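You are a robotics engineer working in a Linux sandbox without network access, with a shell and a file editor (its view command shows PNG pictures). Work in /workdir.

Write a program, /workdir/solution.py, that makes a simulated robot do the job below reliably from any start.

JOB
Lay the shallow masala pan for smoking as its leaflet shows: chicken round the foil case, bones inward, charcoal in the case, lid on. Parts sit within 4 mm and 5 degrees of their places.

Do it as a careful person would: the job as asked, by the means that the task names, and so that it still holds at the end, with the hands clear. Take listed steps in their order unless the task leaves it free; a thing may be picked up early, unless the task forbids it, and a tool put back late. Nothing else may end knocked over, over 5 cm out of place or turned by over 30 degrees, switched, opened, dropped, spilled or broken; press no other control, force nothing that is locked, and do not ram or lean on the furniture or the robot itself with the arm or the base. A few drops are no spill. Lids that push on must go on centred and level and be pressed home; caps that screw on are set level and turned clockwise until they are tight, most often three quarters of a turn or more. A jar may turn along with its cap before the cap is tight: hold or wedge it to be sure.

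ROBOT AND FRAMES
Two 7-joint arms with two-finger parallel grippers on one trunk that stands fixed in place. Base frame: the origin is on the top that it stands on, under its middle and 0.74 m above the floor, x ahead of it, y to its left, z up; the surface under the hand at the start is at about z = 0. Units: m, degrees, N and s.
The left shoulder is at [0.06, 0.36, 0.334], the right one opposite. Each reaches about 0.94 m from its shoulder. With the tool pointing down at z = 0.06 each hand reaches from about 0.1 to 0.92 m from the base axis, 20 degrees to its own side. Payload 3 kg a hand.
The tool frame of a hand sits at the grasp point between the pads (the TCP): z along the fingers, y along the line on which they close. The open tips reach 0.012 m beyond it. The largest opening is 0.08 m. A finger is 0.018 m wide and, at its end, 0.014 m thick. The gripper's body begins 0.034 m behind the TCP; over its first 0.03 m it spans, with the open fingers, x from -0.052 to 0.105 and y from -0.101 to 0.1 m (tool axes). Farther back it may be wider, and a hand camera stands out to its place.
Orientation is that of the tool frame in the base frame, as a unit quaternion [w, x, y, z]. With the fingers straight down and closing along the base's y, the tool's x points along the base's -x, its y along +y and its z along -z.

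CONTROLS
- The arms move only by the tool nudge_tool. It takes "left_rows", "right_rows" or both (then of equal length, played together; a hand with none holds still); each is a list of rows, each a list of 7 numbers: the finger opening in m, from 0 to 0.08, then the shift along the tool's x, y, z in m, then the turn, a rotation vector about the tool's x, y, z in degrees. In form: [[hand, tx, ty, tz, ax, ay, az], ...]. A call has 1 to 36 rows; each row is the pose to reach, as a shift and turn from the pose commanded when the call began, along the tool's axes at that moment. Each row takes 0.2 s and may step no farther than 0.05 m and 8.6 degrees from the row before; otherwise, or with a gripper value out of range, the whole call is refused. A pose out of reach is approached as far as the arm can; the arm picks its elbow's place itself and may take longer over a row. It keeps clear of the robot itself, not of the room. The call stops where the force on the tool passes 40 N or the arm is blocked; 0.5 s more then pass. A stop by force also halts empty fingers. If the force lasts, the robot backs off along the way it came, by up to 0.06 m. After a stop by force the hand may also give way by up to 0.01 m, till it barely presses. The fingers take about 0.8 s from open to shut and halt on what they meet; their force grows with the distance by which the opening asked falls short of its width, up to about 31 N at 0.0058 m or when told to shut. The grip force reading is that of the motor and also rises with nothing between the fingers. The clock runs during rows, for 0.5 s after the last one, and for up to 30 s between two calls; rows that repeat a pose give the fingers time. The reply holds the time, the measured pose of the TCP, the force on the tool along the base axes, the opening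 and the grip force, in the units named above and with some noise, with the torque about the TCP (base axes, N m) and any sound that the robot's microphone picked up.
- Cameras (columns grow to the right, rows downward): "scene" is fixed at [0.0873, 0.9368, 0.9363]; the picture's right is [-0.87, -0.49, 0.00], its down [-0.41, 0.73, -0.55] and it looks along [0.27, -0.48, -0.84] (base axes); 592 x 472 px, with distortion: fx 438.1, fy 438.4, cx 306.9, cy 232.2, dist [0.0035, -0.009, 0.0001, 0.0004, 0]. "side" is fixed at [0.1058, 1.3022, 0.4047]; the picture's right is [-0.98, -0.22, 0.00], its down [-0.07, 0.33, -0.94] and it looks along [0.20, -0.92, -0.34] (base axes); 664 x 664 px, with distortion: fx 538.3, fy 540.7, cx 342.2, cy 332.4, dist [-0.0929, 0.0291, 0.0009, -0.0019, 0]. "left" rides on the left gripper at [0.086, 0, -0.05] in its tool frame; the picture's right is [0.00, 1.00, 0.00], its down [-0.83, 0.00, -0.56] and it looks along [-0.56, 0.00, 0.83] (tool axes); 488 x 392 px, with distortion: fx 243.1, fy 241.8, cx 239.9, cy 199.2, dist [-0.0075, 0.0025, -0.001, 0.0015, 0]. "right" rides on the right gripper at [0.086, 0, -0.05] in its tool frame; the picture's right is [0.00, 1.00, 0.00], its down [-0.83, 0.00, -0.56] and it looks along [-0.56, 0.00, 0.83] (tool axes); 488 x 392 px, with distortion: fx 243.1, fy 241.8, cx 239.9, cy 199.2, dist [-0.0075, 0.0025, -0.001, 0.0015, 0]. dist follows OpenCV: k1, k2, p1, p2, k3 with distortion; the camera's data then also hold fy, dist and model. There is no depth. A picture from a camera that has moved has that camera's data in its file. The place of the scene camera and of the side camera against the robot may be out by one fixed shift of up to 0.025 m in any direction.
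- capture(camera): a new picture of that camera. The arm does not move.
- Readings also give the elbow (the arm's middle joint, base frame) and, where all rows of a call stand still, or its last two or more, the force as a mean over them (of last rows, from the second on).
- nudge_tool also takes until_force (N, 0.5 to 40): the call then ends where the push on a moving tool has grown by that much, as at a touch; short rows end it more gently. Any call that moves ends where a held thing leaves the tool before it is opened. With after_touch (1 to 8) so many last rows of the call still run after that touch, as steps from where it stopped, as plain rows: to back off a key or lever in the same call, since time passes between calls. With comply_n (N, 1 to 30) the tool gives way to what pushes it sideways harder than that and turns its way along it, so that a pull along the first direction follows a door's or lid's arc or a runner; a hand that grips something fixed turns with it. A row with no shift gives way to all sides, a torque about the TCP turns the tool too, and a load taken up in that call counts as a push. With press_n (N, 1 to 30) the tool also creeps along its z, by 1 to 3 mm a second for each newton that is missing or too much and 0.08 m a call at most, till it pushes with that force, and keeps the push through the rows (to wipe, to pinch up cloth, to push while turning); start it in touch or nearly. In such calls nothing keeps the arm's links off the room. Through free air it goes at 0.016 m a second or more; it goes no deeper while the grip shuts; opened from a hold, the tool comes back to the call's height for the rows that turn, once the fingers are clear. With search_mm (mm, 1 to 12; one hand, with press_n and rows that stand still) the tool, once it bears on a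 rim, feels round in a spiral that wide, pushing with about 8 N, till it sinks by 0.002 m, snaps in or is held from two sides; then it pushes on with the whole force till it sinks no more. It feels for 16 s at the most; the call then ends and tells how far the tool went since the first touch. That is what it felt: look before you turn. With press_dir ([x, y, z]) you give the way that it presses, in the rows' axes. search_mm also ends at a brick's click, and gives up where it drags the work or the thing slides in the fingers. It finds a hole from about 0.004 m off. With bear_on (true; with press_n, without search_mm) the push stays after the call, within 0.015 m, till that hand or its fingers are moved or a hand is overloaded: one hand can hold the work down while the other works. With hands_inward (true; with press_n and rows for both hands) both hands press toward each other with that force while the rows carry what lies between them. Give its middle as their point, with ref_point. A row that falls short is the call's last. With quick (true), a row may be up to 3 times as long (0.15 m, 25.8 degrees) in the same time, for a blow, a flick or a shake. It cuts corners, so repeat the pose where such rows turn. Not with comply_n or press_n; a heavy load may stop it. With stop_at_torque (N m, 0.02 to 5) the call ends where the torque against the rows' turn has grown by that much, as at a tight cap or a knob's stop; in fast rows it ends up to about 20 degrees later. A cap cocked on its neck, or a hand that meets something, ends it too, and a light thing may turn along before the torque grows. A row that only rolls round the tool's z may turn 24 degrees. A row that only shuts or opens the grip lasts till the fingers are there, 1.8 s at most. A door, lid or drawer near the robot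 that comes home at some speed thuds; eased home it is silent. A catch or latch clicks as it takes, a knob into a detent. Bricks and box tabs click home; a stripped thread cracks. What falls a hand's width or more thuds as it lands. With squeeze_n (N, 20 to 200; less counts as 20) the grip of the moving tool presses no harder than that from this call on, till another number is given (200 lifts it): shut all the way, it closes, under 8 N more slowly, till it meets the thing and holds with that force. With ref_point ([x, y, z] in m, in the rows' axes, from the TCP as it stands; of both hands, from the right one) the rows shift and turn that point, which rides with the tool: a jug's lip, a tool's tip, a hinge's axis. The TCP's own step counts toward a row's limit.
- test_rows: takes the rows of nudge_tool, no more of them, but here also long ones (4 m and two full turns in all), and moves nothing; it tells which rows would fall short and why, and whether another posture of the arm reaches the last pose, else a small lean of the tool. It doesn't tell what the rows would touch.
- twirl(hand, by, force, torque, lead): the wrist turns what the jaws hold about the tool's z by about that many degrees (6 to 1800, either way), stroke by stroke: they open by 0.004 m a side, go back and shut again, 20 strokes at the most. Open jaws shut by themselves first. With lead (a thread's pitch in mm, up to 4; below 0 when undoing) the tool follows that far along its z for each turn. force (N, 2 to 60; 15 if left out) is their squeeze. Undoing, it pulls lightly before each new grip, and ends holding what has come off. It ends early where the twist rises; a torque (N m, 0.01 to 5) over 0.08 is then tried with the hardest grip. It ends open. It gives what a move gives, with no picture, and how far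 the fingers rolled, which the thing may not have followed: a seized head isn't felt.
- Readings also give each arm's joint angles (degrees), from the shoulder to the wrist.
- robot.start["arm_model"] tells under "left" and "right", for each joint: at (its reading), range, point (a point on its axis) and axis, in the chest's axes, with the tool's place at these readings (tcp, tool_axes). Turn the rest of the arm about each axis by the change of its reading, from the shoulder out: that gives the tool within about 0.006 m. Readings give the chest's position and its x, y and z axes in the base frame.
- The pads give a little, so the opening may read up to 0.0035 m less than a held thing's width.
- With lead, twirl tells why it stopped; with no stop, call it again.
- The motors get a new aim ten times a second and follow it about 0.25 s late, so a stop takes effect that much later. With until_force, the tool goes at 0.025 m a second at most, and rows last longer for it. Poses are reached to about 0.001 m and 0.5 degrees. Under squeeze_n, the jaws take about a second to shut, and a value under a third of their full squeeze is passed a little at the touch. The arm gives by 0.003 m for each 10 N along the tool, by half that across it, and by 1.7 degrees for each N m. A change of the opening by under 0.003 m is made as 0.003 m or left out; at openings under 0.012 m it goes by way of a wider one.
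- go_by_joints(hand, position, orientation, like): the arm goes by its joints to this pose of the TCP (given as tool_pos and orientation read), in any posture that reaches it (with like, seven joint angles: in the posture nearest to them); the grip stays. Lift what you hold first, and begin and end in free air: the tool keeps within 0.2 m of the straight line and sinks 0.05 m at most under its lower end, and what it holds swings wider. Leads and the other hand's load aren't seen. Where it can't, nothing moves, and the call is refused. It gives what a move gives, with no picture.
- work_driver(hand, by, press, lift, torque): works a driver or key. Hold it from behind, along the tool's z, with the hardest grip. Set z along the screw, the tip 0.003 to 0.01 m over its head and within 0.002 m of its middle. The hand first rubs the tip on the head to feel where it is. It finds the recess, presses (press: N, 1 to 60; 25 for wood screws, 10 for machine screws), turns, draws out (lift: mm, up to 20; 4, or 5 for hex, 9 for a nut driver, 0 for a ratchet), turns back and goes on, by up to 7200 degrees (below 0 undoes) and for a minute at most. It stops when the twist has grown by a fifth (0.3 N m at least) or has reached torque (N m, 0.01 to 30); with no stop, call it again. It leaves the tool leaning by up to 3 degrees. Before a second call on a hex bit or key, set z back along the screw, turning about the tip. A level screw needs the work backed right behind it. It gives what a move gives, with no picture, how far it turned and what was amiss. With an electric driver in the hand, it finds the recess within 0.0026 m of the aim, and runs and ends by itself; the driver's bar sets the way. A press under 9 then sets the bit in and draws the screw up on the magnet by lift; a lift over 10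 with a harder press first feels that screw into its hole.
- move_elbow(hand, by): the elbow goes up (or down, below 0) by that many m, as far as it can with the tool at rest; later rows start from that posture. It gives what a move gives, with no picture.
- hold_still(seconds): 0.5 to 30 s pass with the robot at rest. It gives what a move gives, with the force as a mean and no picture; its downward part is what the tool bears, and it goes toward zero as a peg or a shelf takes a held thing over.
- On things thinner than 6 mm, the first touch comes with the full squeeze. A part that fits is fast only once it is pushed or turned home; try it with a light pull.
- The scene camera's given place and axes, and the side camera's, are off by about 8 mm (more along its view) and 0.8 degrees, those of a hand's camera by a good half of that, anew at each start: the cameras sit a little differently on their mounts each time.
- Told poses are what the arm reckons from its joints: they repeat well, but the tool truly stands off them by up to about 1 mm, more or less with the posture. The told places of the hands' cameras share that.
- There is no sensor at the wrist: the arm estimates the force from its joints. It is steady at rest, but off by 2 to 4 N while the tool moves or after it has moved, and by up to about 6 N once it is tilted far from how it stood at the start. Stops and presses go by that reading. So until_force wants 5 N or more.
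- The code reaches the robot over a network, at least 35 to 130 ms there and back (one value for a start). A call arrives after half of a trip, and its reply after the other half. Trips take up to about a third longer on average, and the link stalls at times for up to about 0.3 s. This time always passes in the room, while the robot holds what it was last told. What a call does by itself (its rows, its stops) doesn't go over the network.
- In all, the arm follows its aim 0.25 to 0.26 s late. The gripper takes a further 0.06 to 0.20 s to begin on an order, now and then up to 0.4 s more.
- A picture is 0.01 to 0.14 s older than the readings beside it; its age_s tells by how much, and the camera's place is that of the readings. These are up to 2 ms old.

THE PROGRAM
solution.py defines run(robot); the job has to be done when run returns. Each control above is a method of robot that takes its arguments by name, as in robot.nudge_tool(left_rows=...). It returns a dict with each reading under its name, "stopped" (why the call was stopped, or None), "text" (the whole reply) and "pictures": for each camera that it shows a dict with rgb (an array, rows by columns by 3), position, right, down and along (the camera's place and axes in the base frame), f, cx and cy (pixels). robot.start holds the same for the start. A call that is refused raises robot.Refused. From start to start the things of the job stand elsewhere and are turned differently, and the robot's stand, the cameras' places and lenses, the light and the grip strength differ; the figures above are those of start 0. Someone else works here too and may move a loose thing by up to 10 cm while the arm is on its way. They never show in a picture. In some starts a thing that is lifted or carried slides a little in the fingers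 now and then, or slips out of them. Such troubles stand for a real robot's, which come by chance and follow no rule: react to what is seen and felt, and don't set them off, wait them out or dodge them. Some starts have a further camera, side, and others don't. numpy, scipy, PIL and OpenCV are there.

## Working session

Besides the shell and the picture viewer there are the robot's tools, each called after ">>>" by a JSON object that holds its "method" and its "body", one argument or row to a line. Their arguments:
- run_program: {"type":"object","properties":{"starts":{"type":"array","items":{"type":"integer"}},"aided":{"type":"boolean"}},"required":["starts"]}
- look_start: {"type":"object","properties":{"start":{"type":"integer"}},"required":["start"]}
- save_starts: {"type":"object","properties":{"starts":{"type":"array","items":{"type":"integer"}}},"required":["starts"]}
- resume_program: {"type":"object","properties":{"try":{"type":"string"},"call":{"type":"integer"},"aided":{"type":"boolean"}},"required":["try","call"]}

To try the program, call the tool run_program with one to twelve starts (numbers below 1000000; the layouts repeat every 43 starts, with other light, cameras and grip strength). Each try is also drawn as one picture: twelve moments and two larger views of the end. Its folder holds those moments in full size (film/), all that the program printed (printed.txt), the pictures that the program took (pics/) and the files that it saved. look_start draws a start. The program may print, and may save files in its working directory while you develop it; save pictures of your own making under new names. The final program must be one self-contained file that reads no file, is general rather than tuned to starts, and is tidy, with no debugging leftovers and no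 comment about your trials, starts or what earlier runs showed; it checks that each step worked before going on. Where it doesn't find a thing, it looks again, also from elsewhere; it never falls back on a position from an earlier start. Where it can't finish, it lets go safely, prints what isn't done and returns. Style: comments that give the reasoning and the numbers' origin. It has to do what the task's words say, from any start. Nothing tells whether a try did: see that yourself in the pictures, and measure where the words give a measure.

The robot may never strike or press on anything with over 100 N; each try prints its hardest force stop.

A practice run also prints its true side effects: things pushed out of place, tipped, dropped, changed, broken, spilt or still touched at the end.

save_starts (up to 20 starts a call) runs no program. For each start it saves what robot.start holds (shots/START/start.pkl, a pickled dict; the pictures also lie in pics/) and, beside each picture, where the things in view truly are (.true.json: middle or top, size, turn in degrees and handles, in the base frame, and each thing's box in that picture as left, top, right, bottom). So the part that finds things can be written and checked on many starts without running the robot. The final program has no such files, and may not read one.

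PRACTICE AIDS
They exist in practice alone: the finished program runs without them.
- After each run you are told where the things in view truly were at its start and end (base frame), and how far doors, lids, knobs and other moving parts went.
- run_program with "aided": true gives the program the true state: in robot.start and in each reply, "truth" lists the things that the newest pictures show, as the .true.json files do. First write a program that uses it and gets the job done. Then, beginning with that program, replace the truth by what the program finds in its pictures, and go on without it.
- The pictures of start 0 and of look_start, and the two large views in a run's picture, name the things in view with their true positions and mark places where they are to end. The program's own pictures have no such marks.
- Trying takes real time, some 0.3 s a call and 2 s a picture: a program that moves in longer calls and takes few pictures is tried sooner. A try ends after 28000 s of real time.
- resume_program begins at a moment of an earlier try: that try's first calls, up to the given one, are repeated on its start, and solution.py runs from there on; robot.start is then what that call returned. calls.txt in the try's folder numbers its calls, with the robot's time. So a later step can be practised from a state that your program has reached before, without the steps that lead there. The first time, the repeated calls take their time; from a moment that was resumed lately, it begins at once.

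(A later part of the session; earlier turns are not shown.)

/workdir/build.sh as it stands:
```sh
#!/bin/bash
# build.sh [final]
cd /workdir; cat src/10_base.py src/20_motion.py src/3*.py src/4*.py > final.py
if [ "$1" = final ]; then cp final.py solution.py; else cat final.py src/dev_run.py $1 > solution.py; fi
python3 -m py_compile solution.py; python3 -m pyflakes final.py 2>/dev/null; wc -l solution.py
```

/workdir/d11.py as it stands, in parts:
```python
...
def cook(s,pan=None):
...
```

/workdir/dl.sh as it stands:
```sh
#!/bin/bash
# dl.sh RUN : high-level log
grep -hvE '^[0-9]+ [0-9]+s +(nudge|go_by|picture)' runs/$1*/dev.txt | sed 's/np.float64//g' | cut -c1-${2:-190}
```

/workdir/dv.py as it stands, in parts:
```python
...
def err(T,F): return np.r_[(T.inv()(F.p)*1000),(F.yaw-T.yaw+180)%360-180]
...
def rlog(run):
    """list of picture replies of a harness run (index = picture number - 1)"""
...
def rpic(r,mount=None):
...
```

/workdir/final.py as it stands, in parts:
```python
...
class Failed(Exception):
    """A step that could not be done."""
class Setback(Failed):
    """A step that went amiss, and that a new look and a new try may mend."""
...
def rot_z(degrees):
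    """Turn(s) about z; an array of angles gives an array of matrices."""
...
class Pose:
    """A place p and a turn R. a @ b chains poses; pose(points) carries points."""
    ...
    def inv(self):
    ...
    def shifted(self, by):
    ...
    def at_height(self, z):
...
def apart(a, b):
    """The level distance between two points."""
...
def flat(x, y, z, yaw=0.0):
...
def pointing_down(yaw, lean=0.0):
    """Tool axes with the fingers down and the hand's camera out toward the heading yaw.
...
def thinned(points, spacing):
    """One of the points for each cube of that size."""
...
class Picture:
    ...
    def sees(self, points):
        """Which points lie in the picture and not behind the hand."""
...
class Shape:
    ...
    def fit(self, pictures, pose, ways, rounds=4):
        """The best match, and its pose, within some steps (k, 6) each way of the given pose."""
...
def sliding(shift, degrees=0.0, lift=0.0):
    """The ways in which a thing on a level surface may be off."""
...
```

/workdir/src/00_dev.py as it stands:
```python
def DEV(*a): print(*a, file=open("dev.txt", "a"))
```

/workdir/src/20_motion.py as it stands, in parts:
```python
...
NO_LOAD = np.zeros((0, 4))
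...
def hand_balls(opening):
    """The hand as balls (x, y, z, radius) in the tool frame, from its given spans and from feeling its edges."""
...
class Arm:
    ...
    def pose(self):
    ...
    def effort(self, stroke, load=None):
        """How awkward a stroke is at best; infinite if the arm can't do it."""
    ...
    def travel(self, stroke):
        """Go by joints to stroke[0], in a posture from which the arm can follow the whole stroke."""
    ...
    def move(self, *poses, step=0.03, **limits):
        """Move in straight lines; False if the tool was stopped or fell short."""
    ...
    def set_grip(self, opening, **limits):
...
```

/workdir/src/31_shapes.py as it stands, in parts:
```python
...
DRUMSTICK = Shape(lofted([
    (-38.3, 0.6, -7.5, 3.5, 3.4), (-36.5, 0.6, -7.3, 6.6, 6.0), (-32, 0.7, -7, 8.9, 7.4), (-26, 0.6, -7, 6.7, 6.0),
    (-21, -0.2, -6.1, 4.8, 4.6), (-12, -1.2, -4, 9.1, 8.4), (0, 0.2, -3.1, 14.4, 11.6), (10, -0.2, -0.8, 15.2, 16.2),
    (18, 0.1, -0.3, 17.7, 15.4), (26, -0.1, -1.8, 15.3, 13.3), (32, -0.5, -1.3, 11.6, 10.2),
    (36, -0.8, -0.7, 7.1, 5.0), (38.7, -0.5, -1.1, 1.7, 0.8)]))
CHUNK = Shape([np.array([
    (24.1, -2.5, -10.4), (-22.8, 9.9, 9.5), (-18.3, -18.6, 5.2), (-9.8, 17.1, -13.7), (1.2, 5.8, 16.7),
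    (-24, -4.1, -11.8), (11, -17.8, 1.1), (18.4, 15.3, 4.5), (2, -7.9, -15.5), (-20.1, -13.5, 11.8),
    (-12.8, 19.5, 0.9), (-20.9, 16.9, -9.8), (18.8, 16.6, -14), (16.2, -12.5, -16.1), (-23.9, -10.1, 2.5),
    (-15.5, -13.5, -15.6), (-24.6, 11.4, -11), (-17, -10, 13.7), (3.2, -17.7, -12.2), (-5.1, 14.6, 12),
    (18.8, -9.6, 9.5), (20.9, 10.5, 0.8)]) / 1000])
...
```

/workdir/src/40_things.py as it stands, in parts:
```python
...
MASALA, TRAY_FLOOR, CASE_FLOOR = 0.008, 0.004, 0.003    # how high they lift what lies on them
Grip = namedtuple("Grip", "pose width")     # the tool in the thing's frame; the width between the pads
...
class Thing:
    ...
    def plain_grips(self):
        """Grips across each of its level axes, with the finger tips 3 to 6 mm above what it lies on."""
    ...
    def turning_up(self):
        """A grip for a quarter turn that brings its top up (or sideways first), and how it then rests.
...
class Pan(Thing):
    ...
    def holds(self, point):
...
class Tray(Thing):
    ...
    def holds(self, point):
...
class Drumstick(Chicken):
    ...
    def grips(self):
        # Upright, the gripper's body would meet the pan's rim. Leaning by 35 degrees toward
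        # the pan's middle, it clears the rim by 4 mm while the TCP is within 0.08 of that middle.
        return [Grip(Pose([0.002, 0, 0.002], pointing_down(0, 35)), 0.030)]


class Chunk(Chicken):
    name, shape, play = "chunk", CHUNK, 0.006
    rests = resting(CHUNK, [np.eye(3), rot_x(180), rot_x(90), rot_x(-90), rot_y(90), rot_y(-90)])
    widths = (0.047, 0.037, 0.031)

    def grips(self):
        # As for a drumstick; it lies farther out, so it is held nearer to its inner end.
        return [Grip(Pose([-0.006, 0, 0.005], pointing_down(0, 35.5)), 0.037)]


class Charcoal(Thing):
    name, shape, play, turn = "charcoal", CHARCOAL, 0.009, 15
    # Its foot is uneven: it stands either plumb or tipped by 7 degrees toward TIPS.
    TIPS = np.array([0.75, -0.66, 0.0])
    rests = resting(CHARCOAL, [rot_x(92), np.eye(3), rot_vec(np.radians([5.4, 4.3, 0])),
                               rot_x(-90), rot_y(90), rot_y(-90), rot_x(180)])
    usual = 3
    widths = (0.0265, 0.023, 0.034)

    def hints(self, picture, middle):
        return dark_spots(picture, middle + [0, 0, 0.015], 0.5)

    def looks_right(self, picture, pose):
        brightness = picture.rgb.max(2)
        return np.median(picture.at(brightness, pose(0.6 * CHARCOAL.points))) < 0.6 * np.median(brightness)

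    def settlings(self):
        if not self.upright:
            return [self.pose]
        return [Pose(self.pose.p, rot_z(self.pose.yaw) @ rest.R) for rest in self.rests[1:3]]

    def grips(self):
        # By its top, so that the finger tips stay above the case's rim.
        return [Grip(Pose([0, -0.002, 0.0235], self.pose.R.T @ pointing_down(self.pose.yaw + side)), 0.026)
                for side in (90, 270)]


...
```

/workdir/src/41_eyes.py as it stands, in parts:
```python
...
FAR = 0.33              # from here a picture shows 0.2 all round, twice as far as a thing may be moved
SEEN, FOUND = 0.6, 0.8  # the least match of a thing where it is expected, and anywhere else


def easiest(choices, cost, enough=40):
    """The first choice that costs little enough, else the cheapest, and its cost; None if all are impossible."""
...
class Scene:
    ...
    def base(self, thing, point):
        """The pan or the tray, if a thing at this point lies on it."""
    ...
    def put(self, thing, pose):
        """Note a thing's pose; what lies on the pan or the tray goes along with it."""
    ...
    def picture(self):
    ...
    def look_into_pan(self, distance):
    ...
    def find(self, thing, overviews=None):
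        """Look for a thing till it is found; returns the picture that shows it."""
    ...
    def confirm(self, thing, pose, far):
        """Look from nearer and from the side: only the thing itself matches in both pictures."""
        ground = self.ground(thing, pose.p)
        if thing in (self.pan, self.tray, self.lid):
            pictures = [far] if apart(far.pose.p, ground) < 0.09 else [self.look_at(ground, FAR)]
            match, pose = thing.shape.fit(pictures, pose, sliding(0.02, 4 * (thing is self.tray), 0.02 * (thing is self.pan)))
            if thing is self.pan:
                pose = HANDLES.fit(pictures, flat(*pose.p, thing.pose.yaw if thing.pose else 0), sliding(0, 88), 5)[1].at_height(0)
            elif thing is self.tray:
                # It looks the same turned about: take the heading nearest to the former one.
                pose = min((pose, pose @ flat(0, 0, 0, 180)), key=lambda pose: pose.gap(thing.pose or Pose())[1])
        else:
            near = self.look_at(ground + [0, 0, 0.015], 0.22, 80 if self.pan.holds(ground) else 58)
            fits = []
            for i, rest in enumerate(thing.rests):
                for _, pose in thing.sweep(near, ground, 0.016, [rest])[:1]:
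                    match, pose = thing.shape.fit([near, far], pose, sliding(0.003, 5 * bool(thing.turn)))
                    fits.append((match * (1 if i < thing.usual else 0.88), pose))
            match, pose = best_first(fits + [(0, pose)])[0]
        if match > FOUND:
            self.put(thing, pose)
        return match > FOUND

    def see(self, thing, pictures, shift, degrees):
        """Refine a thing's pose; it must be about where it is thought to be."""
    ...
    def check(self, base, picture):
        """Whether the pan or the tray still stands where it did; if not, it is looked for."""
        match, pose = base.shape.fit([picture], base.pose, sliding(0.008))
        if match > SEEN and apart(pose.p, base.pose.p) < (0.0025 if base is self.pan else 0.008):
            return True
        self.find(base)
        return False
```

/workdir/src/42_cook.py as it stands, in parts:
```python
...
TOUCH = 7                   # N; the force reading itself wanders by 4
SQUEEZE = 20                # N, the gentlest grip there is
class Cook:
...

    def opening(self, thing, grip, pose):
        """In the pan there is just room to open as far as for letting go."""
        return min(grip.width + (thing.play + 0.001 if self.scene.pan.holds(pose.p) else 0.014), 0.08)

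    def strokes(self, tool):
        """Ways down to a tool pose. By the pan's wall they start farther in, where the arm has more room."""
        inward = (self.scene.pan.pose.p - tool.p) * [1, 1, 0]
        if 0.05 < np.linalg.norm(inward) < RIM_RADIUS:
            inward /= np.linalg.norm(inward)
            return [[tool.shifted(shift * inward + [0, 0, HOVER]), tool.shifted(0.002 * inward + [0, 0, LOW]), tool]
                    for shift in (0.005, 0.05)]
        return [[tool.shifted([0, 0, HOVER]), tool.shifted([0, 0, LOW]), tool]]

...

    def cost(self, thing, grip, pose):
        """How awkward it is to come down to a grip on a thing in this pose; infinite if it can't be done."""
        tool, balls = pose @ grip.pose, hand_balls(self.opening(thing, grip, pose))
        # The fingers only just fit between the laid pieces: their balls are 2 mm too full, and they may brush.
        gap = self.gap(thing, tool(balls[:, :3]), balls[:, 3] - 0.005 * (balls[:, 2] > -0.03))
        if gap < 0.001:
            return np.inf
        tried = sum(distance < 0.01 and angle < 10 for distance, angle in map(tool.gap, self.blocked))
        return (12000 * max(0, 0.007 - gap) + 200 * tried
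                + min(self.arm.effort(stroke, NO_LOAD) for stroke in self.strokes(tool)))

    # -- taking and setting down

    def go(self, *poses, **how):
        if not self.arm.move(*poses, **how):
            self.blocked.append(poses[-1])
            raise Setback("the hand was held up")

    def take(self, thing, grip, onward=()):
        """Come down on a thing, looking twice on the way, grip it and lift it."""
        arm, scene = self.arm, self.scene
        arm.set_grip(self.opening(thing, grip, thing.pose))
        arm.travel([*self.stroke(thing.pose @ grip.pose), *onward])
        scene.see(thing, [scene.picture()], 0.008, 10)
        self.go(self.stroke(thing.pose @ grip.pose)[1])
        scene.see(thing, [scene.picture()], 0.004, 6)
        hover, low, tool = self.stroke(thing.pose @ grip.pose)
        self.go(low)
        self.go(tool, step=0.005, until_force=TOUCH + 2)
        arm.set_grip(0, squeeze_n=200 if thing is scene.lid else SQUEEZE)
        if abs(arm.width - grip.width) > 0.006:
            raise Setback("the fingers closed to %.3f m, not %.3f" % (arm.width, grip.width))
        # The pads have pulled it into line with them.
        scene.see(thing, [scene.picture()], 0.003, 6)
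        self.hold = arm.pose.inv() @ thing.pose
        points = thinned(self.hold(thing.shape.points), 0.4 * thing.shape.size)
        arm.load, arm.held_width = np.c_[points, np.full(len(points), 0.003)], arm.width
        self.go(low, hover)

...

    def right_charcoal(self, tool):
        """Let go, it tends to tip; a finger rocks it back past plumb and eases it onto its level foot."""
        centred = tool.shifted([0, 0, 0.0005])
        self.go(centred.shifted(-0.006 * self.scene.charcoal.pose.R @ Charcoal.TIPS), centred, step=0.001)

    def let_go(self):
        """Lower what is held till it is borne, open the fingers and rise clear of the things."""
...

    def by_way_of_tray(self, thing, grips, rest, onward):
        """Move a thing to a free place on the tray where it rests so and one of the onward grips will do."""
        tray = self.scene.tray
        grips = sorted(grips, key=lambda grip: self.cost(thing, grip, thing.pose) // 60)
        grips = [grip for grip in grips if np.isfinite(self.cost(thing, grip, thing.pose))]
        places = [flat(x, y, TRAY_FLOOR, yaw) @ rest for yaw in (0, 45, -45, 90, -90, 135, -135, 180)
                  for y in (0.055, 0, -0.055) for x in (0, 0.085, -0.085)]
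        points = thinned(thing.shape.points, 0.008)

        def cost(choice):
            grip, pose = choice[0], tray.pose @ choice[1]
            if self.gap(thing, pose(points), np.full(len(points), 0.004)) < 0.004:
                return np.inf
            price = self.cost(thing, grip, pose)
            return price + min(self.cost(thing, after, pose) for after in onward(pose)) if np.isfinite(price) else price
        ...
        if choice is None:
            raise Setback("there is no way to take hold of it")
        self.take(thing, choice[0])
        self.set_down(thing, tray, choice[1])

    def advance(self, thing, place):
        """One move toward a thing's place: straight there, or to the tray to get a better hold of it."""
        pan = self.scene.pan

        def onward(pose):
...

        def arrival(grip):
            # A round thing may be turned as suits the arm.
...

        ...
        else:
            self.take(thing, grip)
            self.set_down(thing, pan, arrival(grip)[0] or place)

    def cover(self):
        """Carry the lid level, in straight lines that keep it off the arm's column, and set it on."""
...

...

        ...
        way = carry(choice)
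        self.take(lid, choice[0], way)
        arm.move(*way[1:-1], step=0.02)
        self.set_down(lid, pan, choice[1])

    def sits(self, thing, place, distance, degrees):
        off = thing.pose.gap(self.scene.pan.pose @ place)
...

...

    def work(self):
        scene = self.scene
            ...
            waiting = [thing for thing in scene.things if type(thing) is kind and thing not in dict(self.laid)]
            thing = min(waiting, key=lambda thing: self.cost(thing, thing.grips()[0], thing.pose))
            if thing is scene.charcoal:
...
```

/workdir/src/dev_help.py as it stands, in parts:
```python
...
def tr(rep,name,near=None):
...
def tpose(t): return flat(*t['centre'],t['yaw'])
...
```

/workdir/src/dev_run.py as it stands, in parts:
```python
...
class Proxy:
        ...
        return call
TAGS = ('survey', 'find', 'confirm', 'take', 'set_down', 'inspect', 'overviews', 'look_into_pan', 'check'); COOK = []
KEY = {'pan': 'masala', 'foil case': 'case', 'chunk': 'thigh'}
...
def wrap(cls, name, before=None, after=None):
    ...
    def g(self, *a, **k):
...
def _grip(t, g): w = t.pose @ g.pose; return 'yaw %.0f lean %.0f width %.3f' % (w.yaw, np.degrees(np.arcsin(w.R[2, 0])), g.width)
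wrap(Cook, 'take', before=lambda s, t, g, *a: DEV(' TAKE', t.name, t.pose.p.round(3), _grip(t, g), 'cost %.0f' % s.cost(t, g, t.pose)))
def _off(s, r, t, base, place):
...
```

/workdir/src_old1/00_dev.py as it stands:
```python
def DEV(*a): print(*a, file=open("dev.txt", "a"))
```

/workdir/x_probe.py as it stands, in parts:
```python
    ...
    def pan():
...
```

View /workdir/v/a.png

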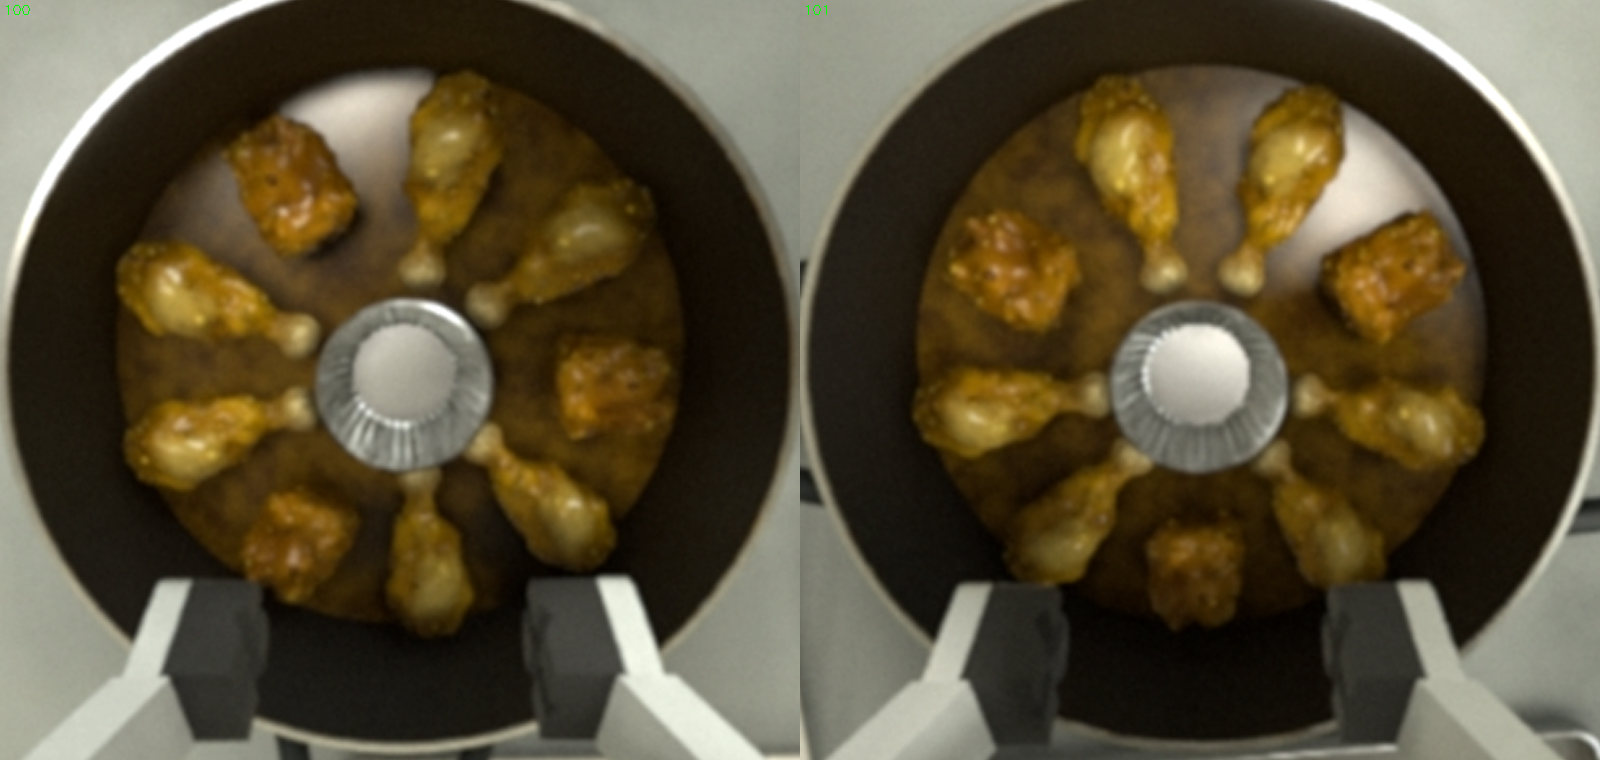

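```bash
cd /workdir && cat > d12.py <<'E'
from dv import *
rng=np.random.default_rng(0); R={}
for run in ('028_start3','028_start11'):
  L=rlog(run)
  for k in range(1,len(L)):
    r=L[k]; pan=tr(r,'masala')
    if not pan or r['left_grasp_force']>5 or r['call']>640: continue
    P=rpic(r); c=np.array(pan['centre'])
    if apart(P.pose.p,c)>0.2 or P.pose.p[2]>0.4: continue
    T=[t for t in r['truth'] if ('marin' in t['name'] or 'case' in t['name']) and apart(t['centre'],c)<0.12]
    for t in T:
        if 'case' in t['name']: continue
        S=DRUMSTICK if 'drum' in t['name'] else CHUNK; G=tpose(t).at_height(0.0235 if S is DRUMSTICK else 0.0241)
        if P.sees(G(S.points)).mean()<0.95: continue
        d=np.linalg.norm(P.pose.p-G.p); b='%s d%d'%(t['name'][10:14],np.digitize(d,[0.16,0.21,0.28]))
        m,F=S.fit([P],G,sliding(0.004,6)); R.setdefault(b+' true',[]).append([m,*np.abs(err(G,F))[[0,1,3]]])
        if rng.random()<0.5:
            a=rng.uniform(0,360); m,F=S.fit([P],G.shifted(rot_z(a)@[0.02,0,0])@flat(0,0,0,rng.normal(0,20)),sliding(0.008,10))
            if apart(F.p,G.p)>0.005: R.setdefault(b+' part',[]).append([m,0,0,0])
    for S,n in ((DRUMSTICK,'drum'),(CHUNK,'thig')):
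      for _ in range(2):
        a=rng.uniform(0,360); G=flat(*c[:2],0.0237,a)@Pose([0.078,0,0])
        if any(apart(t['centre'],G.p)<0.045 for t in T) or P.sees(G(S.points)).mean()<0.95: continue
        d=np.linalg.norm(P.pose.p-G.p); R.setdefault('%s d%d empty'%(n,np.digitize(d,[0.16,0.21,0.28])),[]).append([S.fit([P],G,sliding(0.008,10))[0],0,0,0])
for b in sorted(R):
    A=np.array(R[b]); print(b,len(A),np.percentile(A[:,0],[0,10,50,90,100]).round(2),*(('err50',np.median(A[:,1:],0).round(1),'95',np.percentile(A[:,1:],95,axis=0).round(1)) if 'true' in b else ()))
E
python3 d12.py
```

```text
drum d0 empty 4 [0.14 0.16 0.2  0.24 0.24]
drum d0 part 8 [0.21 0.22 0.25 0.33 0.41]
drum d0 true 14 [0.83 0.88 0.97 1.02 1.04] err50 [0.4 0.3 0.3] 95 [1.  0.9 1.1]
drum d1 empty 7 [0.14 0.15 0.19 0.26 0.33]
drum d1 part 22 [0.15 0.23 0.3  0.37 0.52]
drum d1 true 42 [0.7  0.75 0.85 0.95 1.04] err50 [0.6 0.4 0.4] 95 [1.2 1.  1.5]
drum d2 empty 13 [0.05 0.09 0.17 0.26 0.32]
drum d2 part 35 [0.11 0.22 0.34 0.49 0.58]
drum d2 true 85 [0.61 0.67 0.84 0.98 1.08] err50 [0.8 0.7 0.6] 95 [1.8 1.7 2.4]
drum d3 empty 16 [0.11 0.14 0.23 0.26 0.29]
drum d3 part 46 [0.18 0.21 0.31 0.44 0.48]
drum d3 true 96 [0.55 0.64 0.78 0.92 1.04] err50 [0.8 0.8 0.5] 95 [2.3 1.9 2.3]
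thig d0 empty 8 [0.2  0.21 0.31 0.37 0.39]
thig d0 part 4 [0.23 0.26 0.33 0.4  0.42]
thig d0 true 12 [0.87 0.88 0.97 1.12 1.17] err50 [0.4 0.7 1.1] 95 [1.2 1.1 3.2]
thig d1 empty 7 [0.23 0.24 0.33 0.39 0.4 ]
thig d1 part 10 [0.24 0.25 0.39 0.44 0.45]
thig d1 true 17 [0.74 0.87 1.07 1.18 1.38] err50 [0.4 0.4 1. ] 95 [1.2 1.4 4. ]
thig d2 empty 16 [0.18 0.23 0.26 0.31 0.35]
thig d2 part 10 [0.27 0.3  0.5  0.52 0.57]
thig d2 true 24 [0.64 0.7  0.81 1.02 1.2 ] err50 [0.8 0.7 1.8] 95 [2.6 1.6 6.5]
thig d3 empty 17 [0.1  0.21 0.29 0.36 0.39]
thig d3 part 9 [0.3  0.34 0.39 0.44 0.44]
thig d3 true 24 [0.62 0.69 0.85 1.24 1.4 ] err50 [0.6 1.  1.9] 95 [2.3 2.5 7.6]
```

```bash
cd /workdir && ./dl.sh 028_start11 190 | awk '$1>=625' | grep -E "LAY|LAID|STAGED|INSP|TAKE|charcoal" | sed 's/ (true z//' | cut -c1-170 | head -40; cat runs/028_start11/dev.txt | tail -1
```

```text
625 736s LAY drumstick
693 822s  TAKE drumstick [0.351 0.517 0.024] yaw 51 lean 35 width 0.030 cost 550
752 896s  TAKE drumstick [0.351 0.518 0.024] yaw 50 lean 35 width 0.030 cost 742
832 995s  TAKE drumstick [0.351 0.517 0.024] yaw 50 lean 35 width 0.030 cost 934
956 1157s  TAKE drumstick [0.351 0.517 0.024] yaw 50 lean 35 width 0.030 cost 1137
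1040 1264s LAY chunk
1050 1273s LAY charcoal
1050 1273s  TAKE charcoal [0.658 0.229 0.012] yaw 151 lean -20 width 0.034 cost 4
1056 1280s   see charcoal [2.0] [0.6576 0.2292 0.0121] yaw 151.4 tilt 92 ERR -1.4 0.2 yaw 0.4 0.0120 tilt 92)
1058 1282s   see charcoal [1.51] [0.6574 0.2289 0.0121] yaw 152.8 tilt 92 ERR -1.6 -0.1 yaw 1.8 0.0120 tilt 92)
1062 1287s   see charcoal [1.26] [0.6573 0.2287 0.0121] yaw 146.9 tilt 92 ERR -2.7 -0.3 yaw -7.1 0.0120 tilt 89)
1063 1288s  SET charcoal tray [0.    0.055 0.016] 0
1079 1306s   see charcoal [1.32] [0.3579 0.7851 0.0161] yaw 4.7 tilt 92 ERR 0.9 0.1 yaw 2.7 0.0160 tilt 92)
1079 1306s  STAGED charcoal seen [-1.7  0.   1. ] [-0.   9.  -0.3]
1079 1306s  TAKE charcoal [0.358 0.785 0.016] yaw 95 lean 54 width 0.026 cost 6
1089 1318s   see charcoal [1.95] [0.3562 0.7863 0.0161] yaw 1.6 tilt 92 ERR -0.8 1.3 yaw -0.4 0.0160 tilt 92)
1091 1319s   see charcoal [1.92] [0.3561 0.7861 0.0161] yaw 1.4 tilt 92 ERR -0.9 1.1 yaw -0.6 0.0160 tilt 92)
1095 1324s   see charcoal [1.95] [0.3556 0.7865 0.0161] yaw 2.6 tilt 92 ERR -0.4 0.5 yaw 1.6 0.0160 tilt 92)
1096 1325s  SET charcoal tray [0.    0.055 0.021] 90
1109 1339s   see charcoal [1.99, 1.49] [0.3597 0.7883 0.0209] yaw 88.1 tilt 0 ERR -0.3 0.3 yaw 1.1 0.0210 tilt 0)
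1109 1339s  STAGED charcoal seen [2.3 0.1 0. ] [-0.  -0.   2.4]
1109 1339s  TAKE charcoal [0.36  0.788 0.021] yaw 178 lean 0 width 0.026 cost 4
1114 1343s   see charcoal [2.0, 1.48] [0.3599 0.7881 0.0209] yaw 86.5 tilt 0 ERR -0.1 0.1 yaw -0.5 0.0210 tilt 0)
1116 1344s   see charcoal [1.99, 1.45] [0.3596 0.788  0.0209] yaw 87.5 tilt 0 ERR -0.4 0.0 yaw 0.5 0.0210 tilt 0)
1120 1349s   see charcoal [1.88, 1.6] [0.3596 0.7895 0.0209] yaw 90.8 tilt 0 ERR -0.4 0.5 yaw 2.8 0.0210 tilt 1)
1121 1351s  SET charcoal pan [0.    0.    0.028] 0
1144 1378s   see charcoal [1.19, 0.92] [0.3012 0.4612 0.0279] yaw -3.8 tilt 0 ERR 0.2 -0.8 yaw 0.2 0.0280 tilt 0)
1144 1378s  LAID charcoal seen [ 0.3 -0.8  0. ] [ 0.   0.  -2.9] TRUE [-1.  -1.   0.1] yaw -3 tilt 0
1144 1378s INSPECT
1152 1386s   see charcoal [1.35, 1.09] [0.3016 0.4611 0.0279] yaw -3.9 tilt 0 ERR 0.6 -0.9 yaw 0.1 0.0280 tilt 0)
1152 1386s LAY drumstick
1488 1811s END real 1288 cpu 275
```

```bash
cd /workdir && python3 - <<'E'
def sub(f,a,b):
    s=open(f).read(); assert s.count(a)==1,(f,a,s.count(a)); open(f,'w').write(s.replace(a,b))
def between(f,a,b,new):
    s=open(f).read(); i=s.index(a); j=s.index(b,i) if b else len(s); open(f,'w').write(s[:i]+new+s[j:])
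f='src/40_things.py'
between(f,'''        # Upright, the gripper's body would meet''','class Chunk','''        # Upright, the gripper's body would meet the pan's rim, so the hand leans toward the pan's
        # middle. These clear the rim by 6, 4 and 2 mm; the lesser lean is for where the arm needs it.
        return [Grip(Pose([x, 0, 0.004], pointing_down(0, lean)), 0.030)
                for x, lean in ((-0.001, 42), (-0.002, 35), (0.002, 35))]


''')
between(f,'''        return [Grip(Pose([-0.006, 0, 0.005]''','class Charcoal','''        return [Grip(Pose([x, 0, 0.005], pointing_down(0, lean)), 0.037) for x, lean in ((-0.008, 42), (-0.010, 35))]


''')
f='src/41_eyes.py'
sub(f,'''SEEN, FOUND = 0.6, 0.8  # the least match of a thing where it is expected, and anywhere else
''','''# The least match of a thing where it is expected, and where it is not. Chicken on masala
# matches from 0.55 up and bare masala below 0.4; all else stands out more.
SEEN, FOUND = 0.5, 0.8
''')
sub(f,'''        if match > FOUND:
            self.put(thing, pose)
        return match > FOUND
''','''        found = match > (SEEN if thing in self.chicken and self.pan.holds(ground) else FOUND)
        if found:
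            self.put(thing, pose)
        return found
''')
sub(f,'''        if match > SEEN and apart(pose.p, base.pose.p) < (0.0025 if base is self.pan else 0.008):
            return True
''','''        if match > FOUND and apart(pose.p, base.pose.p) < (0.0025 if base is self.pan else 0.008):
            # One picture errs by half a millimetre, so it is weighed against the earlier ones.
            self.put(base, base.pose.shifted(0.4 * (pose.p - base.pose.p)))
            return True
''')
f='src/42_cook.py'
between(f,'    def opening(self','    def strokes','''    def opening(self, thing, grip, pose):
        """7 mm to spare at each side, or between laid pieces as much of that as there is room for."""
        for play in (0.014, 0.011):
            if self.hand_gap(thing, pose @ grip.pose, grip.width + play) > 0.004:
                return min(grip.width + play, 0.08)
        return grip.width + thing.play

''')
between(f,'    def cost(self, thing, grip, pose)','    # -- taking and setting','''    def hand_gap(self, thing, tool, opening):
        """The fingers count as 3 mm thinner: unlike the rest of the hand, they may brush what they pass."""
        balls = hand_balls(opening)
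        return self.gap(thing, tool(balls[:, :3]), balls[:, 3] - 0.003 * (balls[:, 2] > -0.03))

    def cost(self, thing, grip, pose):
        """How awkward it is to come down to a grip on a thing in this pose; infinite if it can't be done."""
        tool = pose @ grip.pose
        gap = self.hand_gap(thing, tool, grip.width + thing.play)
        if gap < 0:
            return np.inf
        tried = sum(distance < 0.01 and angle < 5 for distance, angle in map(tool.gap, self.blocked))
        return (4e6 * max(0, 0.006 - gap) ** 2 + 200 * tried
                + min(self.arm.effort(stroke, NO_LOAD) for stroke in self.strokes(tool)))

''')
between(f,'    def take(self','    def right_charcoal','''    def approach(self, thing, grip, onward=()):
        """Come down toward a grip, looking twice on the way; returns the stroke as the thing then lies."""
        arm, scene = self.arm, self.scene
        stroke = self.stroke(thing.pose @ grip.pose)
        hover, low, _ = [thing.pose.inv() @ pose for pose in stroke]
        arm.set_grip(self.opening(thing, grip, thing.pose))
        arm.travel([*stroke, *onward])
        pictures = [scene.picture()]
        scene.see(thing, pictures, 0.008, 10)
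        self.go(thing.pose @ low)
        scene.see(thing, pictures + [scene.picture()], 0.004, 6)
        return thing.pose @ hover, thing.pose @ low, thing.pose @ grip.pose

    def take(self, thing, grip, stroke):
        """Go on down, grip the thing and lift it."""
        arm, (hover, low, tool) = self.arm, stroke
        self.go(low)
        self.go(tool, step=0.005, until_force=TOUCH + 2)
        arm.set_grip(0, squeeze_n=200 if thing is self.scene.lid else SQUEEZE)
        if abs(arm.width - grip.width) > 0.006:
            raise Setback("the fingers closed to %.3f m, not %.3f" % (arm.width, grip.width))
        self.scene.picture()
        self.hold = grip.pose.inv()
        points = thinned(self.hold(thing.shape.points), 0.4 * thing.shape.size)
        arm.load, arm.held_width = np.c_[points, np.full(len(points), 0.003)], arm.width
        self.go(low, hover)

    def set_down(self, thing, base, place):
        """Set the held thing at a place on the pan or the tray, let go, and see where it has come to lie."""
        arm, scene = self.arm, self.scene
        for _ in range(3):
            stroke, before = self.stroke(base.pose @ place @ self.hold.inv()), base.pose
            arm.travel(stroke)
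            if scene.check(base, scene.picture()):
                break
        else:
            raise Failed("the %s can't be placed by sight" % base.name)
        hover, low, tool = [base.pose @ before.inv() @ pose for pose in stroke]
        self.go(low, tool.shifted([0, 0, 0.008]))
        arm.move(tool, step=0.002, until_force=TOUCH)
        if arm.pose.p[2] > tool.p[2] + 0.005:
            raise Setback("something is in the way")
        thing.pose, arm.load = base.pose @ place, NO_LOAD
        arm.set_grip(arm.width + (thing.play if base is scene.pan else 0.012))
        if thing is scene.charcoal and base is scene.pan:
            self.right_charcoal(tool)
            self.go(low, hover, step=0.01)
            pictures = scene.look_into_pan(0.2)     # the case hides its foot from the side
        else:
            self.go(low, step=0.01)
            pictures = [scene.picture()]
            self.go(hover)
            pictures.insert(0, scene.picture())
        scene.see(thing, pictures, 0.005, 8)

''')
sub(f,'''        self.take(thing, choice[0])
        self.set_down(thing, tray, choice[1])''','''        self.take(thing, choice[0], self.approach(thing, choice[0]))
        self.set_down(thing, tray, choice[1])''')
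sub(f,'''        grips = sorted(grips, key=lambda grip: self.cost(thing, grip, thing.pose) // 60)
        grips = [grip for grip in grips if np.isfinite(self.cost(thing, grip, thing.pose))]
''','''        priced = [(self.cost(thing, grip, thing.pose), grip) for grip in grips]
        grips = [grip for price, grip in sorted(priced, key=lambda pair: max(pair[0], 60)) if np.isfinite(price)]
''')
sub(f,'''            self.take(thing, grip)
            self.set_down(thing, pan, arrival(grip)[0] or place)
''','''            stroke = self.approach(thing, grip)
            if self.sits(thing, place, strictness):      # it only looked amiss from farther off
                return self.go(stroke[0])
            self.take(thing, grip, stroke)
            self.set_down(thing, pan, arrival(grip)[0])
''')
sub(f,'def advance(self, thing, place):','def advance(self, thing, place, strictness):')
sub(f,'''        self.take(lid, choice[0], way)
''','''        self.take(lid, choice[0], self.approach(lid, choice[0], way))
''')
between(f,'    def sits(self','    def work(self)','''    def sits(self, thing, place, share):
        """Whether a thing was last seen within this share of the 4 mm and 5 degrees allowed."""
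        distance, angle = thing.pose.gap(self.scene.pan.pose @ place)
        return distance < 0.004 * share and (angle < 5 * share or not thing.turn)

    def lay(self, thing, place):
        """Move a thing till it is seen in its place, with room left for the error of the seeing."""
        for attempt in range(10):
            share = 0.65 if attempt < 3 else 0.85
            try:
                self.cover() if thing is self.scene.lid else self.advance(thing, place, share)
            except Setback as trouble:
                print("%s: %s" % (thing.name, trouble))
                self.let_go()
                self.scene.find(thing)
            if self.sits(thing, place, share):
                return
        raise Failed("the %s is not in its place" % thing.name)

    def inspect(self):
        """See from above that what has been laid still sits, and put right what doesn't."""
        scene = self.scene
        pictures = scene.look_into_pan(0.24)
        if not scene.check(scene.pan, pictures[0]):
            pictures = scene.look_into_pan(0.24)
        amiss = []
        for thing, place in self.laid:
            last = thing.pose
            try:
                scene.see(thing, pictures, 0.005, 7)
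            except Setback:
                scene.find(thing)
            # These pictures are good to 2 mm and 4 degrees; unless they show a change, the close look stands.
            distance, angle = last.gap(thing.pose)
            if distance < 0.002 and angle < 4:
                thing.pose = last
            elif not self.sits(thing, place, 0.75):
                amiss.append((thing, place))
        for thing, place in amiss:
            self.lay(thing, place)

''')
sub(f,'''key=lambda thing: self.cost(thing, thing.grips()[0], thing.pose))''','''key=lambda thing: self.choose(thing, place)[1])''')
between(f,'    def advance(self','    def cover','''    def arrival(self, thing, grip, place):
        """How a thing held so is best set in its place (a round one may be turned), and the cost."""
        places = [place @ flat(0, 0, 0, yaw) for yaw in range(0, 360, 360 if thing.turn else 45)]
        return easiest(places, lambda place: self.cost(thing, grip, self.scene.pan.pose @ place), 20)

    def choose(self, thing, place, pose=None):
        """The best grip for a thing's next move (into its place, or onto its foot first), and the cost."""
        there = copy(thing)
        there.pose = pose or thing.pose

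        def cost(grip):
            price = self.cost(thing, grip, there.pose)
            return price + self.arrival(thing, grip, place)[1] if there.upright and np.isfinite(price) else price
        return easiest(there.grips() if there.upright else [there.turning_up()[0]], cost, 60)

    def advance(self, thing, place, share):
        """One move toward a thing's place: straight there, or to the tray to get a better hold of it."""
        grip, _ = self.choose(thing, place)
        if grip is None or (self.cost(thing, grip, thing.pose) > 150 and not self.scene.pan.holds(thing.pose.p)):
            rest = Pose([0, 0, thing.pose.p[2] - thing.points[:, 2].min()], rot_z(-thing.pose.yaw) @ thing.pose.R)
            self.by_way_of_tray(thing, thing.plain_grips(), rest, place)
        elif not thing.upright:
            self.by_way_of_tray(thing, [grip], thing.turning_up()[1], place)
        else:
            stroke = self.approach(thing, grip)
            if self.sits(thing, place, share):      # it only looked amiss from farther off
                return self.go(stroke[0])
            self.take(thing, grip, stroke)
            self.set_down(thing, self.scene.pan, self.arrival(thing, grip, place)[0])

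''')
between(f,'    def by_way_of_tray','    def arrival','''    def by_way_of_tray(self, thing, grips, rest, place):
        """Move a thing to a free spot on the tray where it rests so and can be taken on toward its place."""
        tray = self.scene.tray
        priced = [(self.cost(thing, grip, thing.pose), grip) for grip in grips]
        grips = [grip for price, grip in sorted(priced, key=lambda pair: max(pair[0], 60)) if np.isfinite(price)]
        spots = [flat(x, y, TRAY_FLOOR, yaw) @ rest for yaw in (0, 45, -45, 90, -90, 135, -135, 180)
                 for y in (0.055, 0, -0.055) for x in (0, 0.085, -0.085)]
        points = thinned(thing.shape.points, 0.008)

        def cost(choice):
            grip, pose = choice[0], tray.pose @ choice[1]
            if self.gap(thing, pose(points), np.full(len(points), 0.004)) < 0.004:
                return np.inf
            price = self.cost(thing, grip, pose)
            return price + self.choose(thing, place, pose)[1] if np.isfinite(price) else price
        choice, _ = easiest([(grip, spot) for grip in grips[:3] for spot in spots], cost, 150)
        if choice is None:
            raise Setback("there is no way to take hold of it")
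        self.take(thing, choice[0], self.approach(thing, choice[0]))
        self.set_down(thing, tray, choice[1])

''')
f='src/dev_run.py'
sub(f,"TAGS = ('survey', 'find', 'confirm', 'take',","TAGS = ('survey', 'find', 'confirm', 'approach', 'take',")
sub(f,"wrap(Cook, 'take', before","wrap(Cook, 'take'); wrap(Cook, 'approach', before")
E
cat > dry.py <<'E'
from d11 import *
import time
def dry(s,c=None):
    c=c or cook(s); S=c.scene; out=[]
    def approach(t,g,onward=()): c._g=g; w=t.pose@g.pose; out.append('%s[%d/%.0f c%.0f]'%(t.name[:3],round(np.degrees(np.arcsin(w.R[2,0]))),g.pose.p[0]*1000,c.cost(t,g,t.pose))); return [w]*3
    def set_down(t,b,p):
        t.pose=b.pose@p; out[-1]+='>%s%.0f'%('' if b is S.pan else 'TRAY',c.cost(t,c._g,t.pose) if t is not S.lid else 0)
    c.approach=approach; c.take=lambda *a:None; c.set_down=set_down; c.inspect=lambda:None; c.let_go=lambda:None
    def nofind(t): raise Failed('setback')
    S.find=nofind; S.survey=lambda:None; c.arm.move=lambda *a,**k:True; c.arm.set_grip=lambda *a,**k:None; c.room.arms['right'].travel=lambda *a:None
    t0=time.time()
    try: c.work()
    except Failed as e: out.append('FAILED '+str(e))
    print(s,'%.0fs'%(time.time()-t0),' '.join(out),flush=True)
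if __name__=='__main__':
  for s in eval(sys.argv[1]): dry(s)
E
./build.sh; export OMP_NUM_THREADS=1; python3 dry.py "[11,3,29]" & python3 dry.py "[1,17,32]"; wait
```

```text
1509 solution.py
11 31s foi[20/0 c4]>50 dru[35/-2 c5]>131 dru[42/-1 c4]>145 dru[42/-1 c7]>36 dru[42/-1 c8]>114 dru[42/-1 c7]>18 dru[35/-2 c5]>148 chu[42/-8 c30]>13 chu[0/0 c8]>TRAY4 chu[42/-8 c4]>17 chu[0/0 c5]>TRAY4 chu[42/-8 c4]>20 cha[-20/0 c4]>TRAY4 cha[54/0 c6]>TRAY2 cha[0/0 c3]>177 lid[25/0 c103]>0
1 34s foi[20/0 c5]>50 dru[35/-2 c5]>134 dru[42/-1 c5]>145 dru[42/-1 c8]>35 dru[35/-2 c5]>122 dru[42/-1 c9]>16 dru[35/-2 c5]>148 chu[42/-8 c31]>12 chu[35/-10 c21]>82 chu[0/0 c7]>TRAY4 chu[42/-8 c5]>21 cha[0/0 c12]>TRAY4 cha[54/0 c5]>TRAY2 cha[0/0 c3]>176 lid[25/0 c17]>0
3 31s foi[20/0 c3]>13 dru[35/-2 c6]>80 dru[42/-1 c5]>55 dru[42/-1 c9]>16 dru[35/-2 c5]>37 dru[42/-1 c9]>10 dru[42/-1 c4]>114 chu[35/-10 c11]>33 chu[42/-8 c20]>10 chu[42/-8 c69]>19 cha[0/0 c24]>TRAY4 cha[54/0 c5]>TRAY2 cha[0/0 c3]>144 lid[25/0 c14]>0
17 35s foi[20/0 c4]>38 dru[35/-2 c12]>133 dru[42/-1 c10]>69 dru[42/-1 c3]>51 dru[42/-1 c26]>52 dru[42/-1 c7]>11 dru[42/-1 c5]>88 chu[42/-8 c11]>65 chu[42/-8 c16]>11 chu[42/-8 c6]>36 cha[54/0 c10]>TRAY2 cha[0/0 c4]>175 lid[25/0 c14]>0
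29 20s foi[20/0 c40]>6 dru[35/-2 c63]>30 dru[35/-2 c124]>19 dru[20/0 c13]>TRAY6 dru[35/-2 c26]>25 dru[35/0 c78]>TRAY4 dru[35/-2 c26]>21 dru[35/0 c54]>TRAY4 dru[35/-2 c26]>21 dru[20/0 c15]>TRAY6 dru[35/-2 c26]>21 chu[35/-10 c40]>24 chu[35/0 c83]>TRAY4 chu[35/-10 c31]>25 chu[20/0 c15]>TRAY6 chu[35/-10 c31]>24 cha[0/0 c14]>TRAY10 cha[54/0 c9]>TRAY55 cha[0/0 c9]>17 lid[0/0 c2]>0
32 14s foi[20/0 c2]>11 dru[35/-2 c104]>30 dru[35/-2 c112]>19 dru[35/0 c110]>TRAY4 dru[35/-2 c120]>25 dru[35/0 c99]>TRAY4 dru[35/-2 c120]>21 dru[20/0 c20]>TRAY9 dru[35/-2 c120]>21 dru[20/0 c16]>TRAY9 dru[35/-2 c61]>21 chu[35/0 c179]>TRAY21 chu[35/-10 c76]>24 chu[20/0 c85]>TRAY18 chu[35/-10 c76]>24 chu[0/0 c18]>TRAY20 chu[35/-10 c76]>24 cha[54/-0 c142]>TRAY104 cha[0/0 c20]>17 lid[0/0 c2]>0
```

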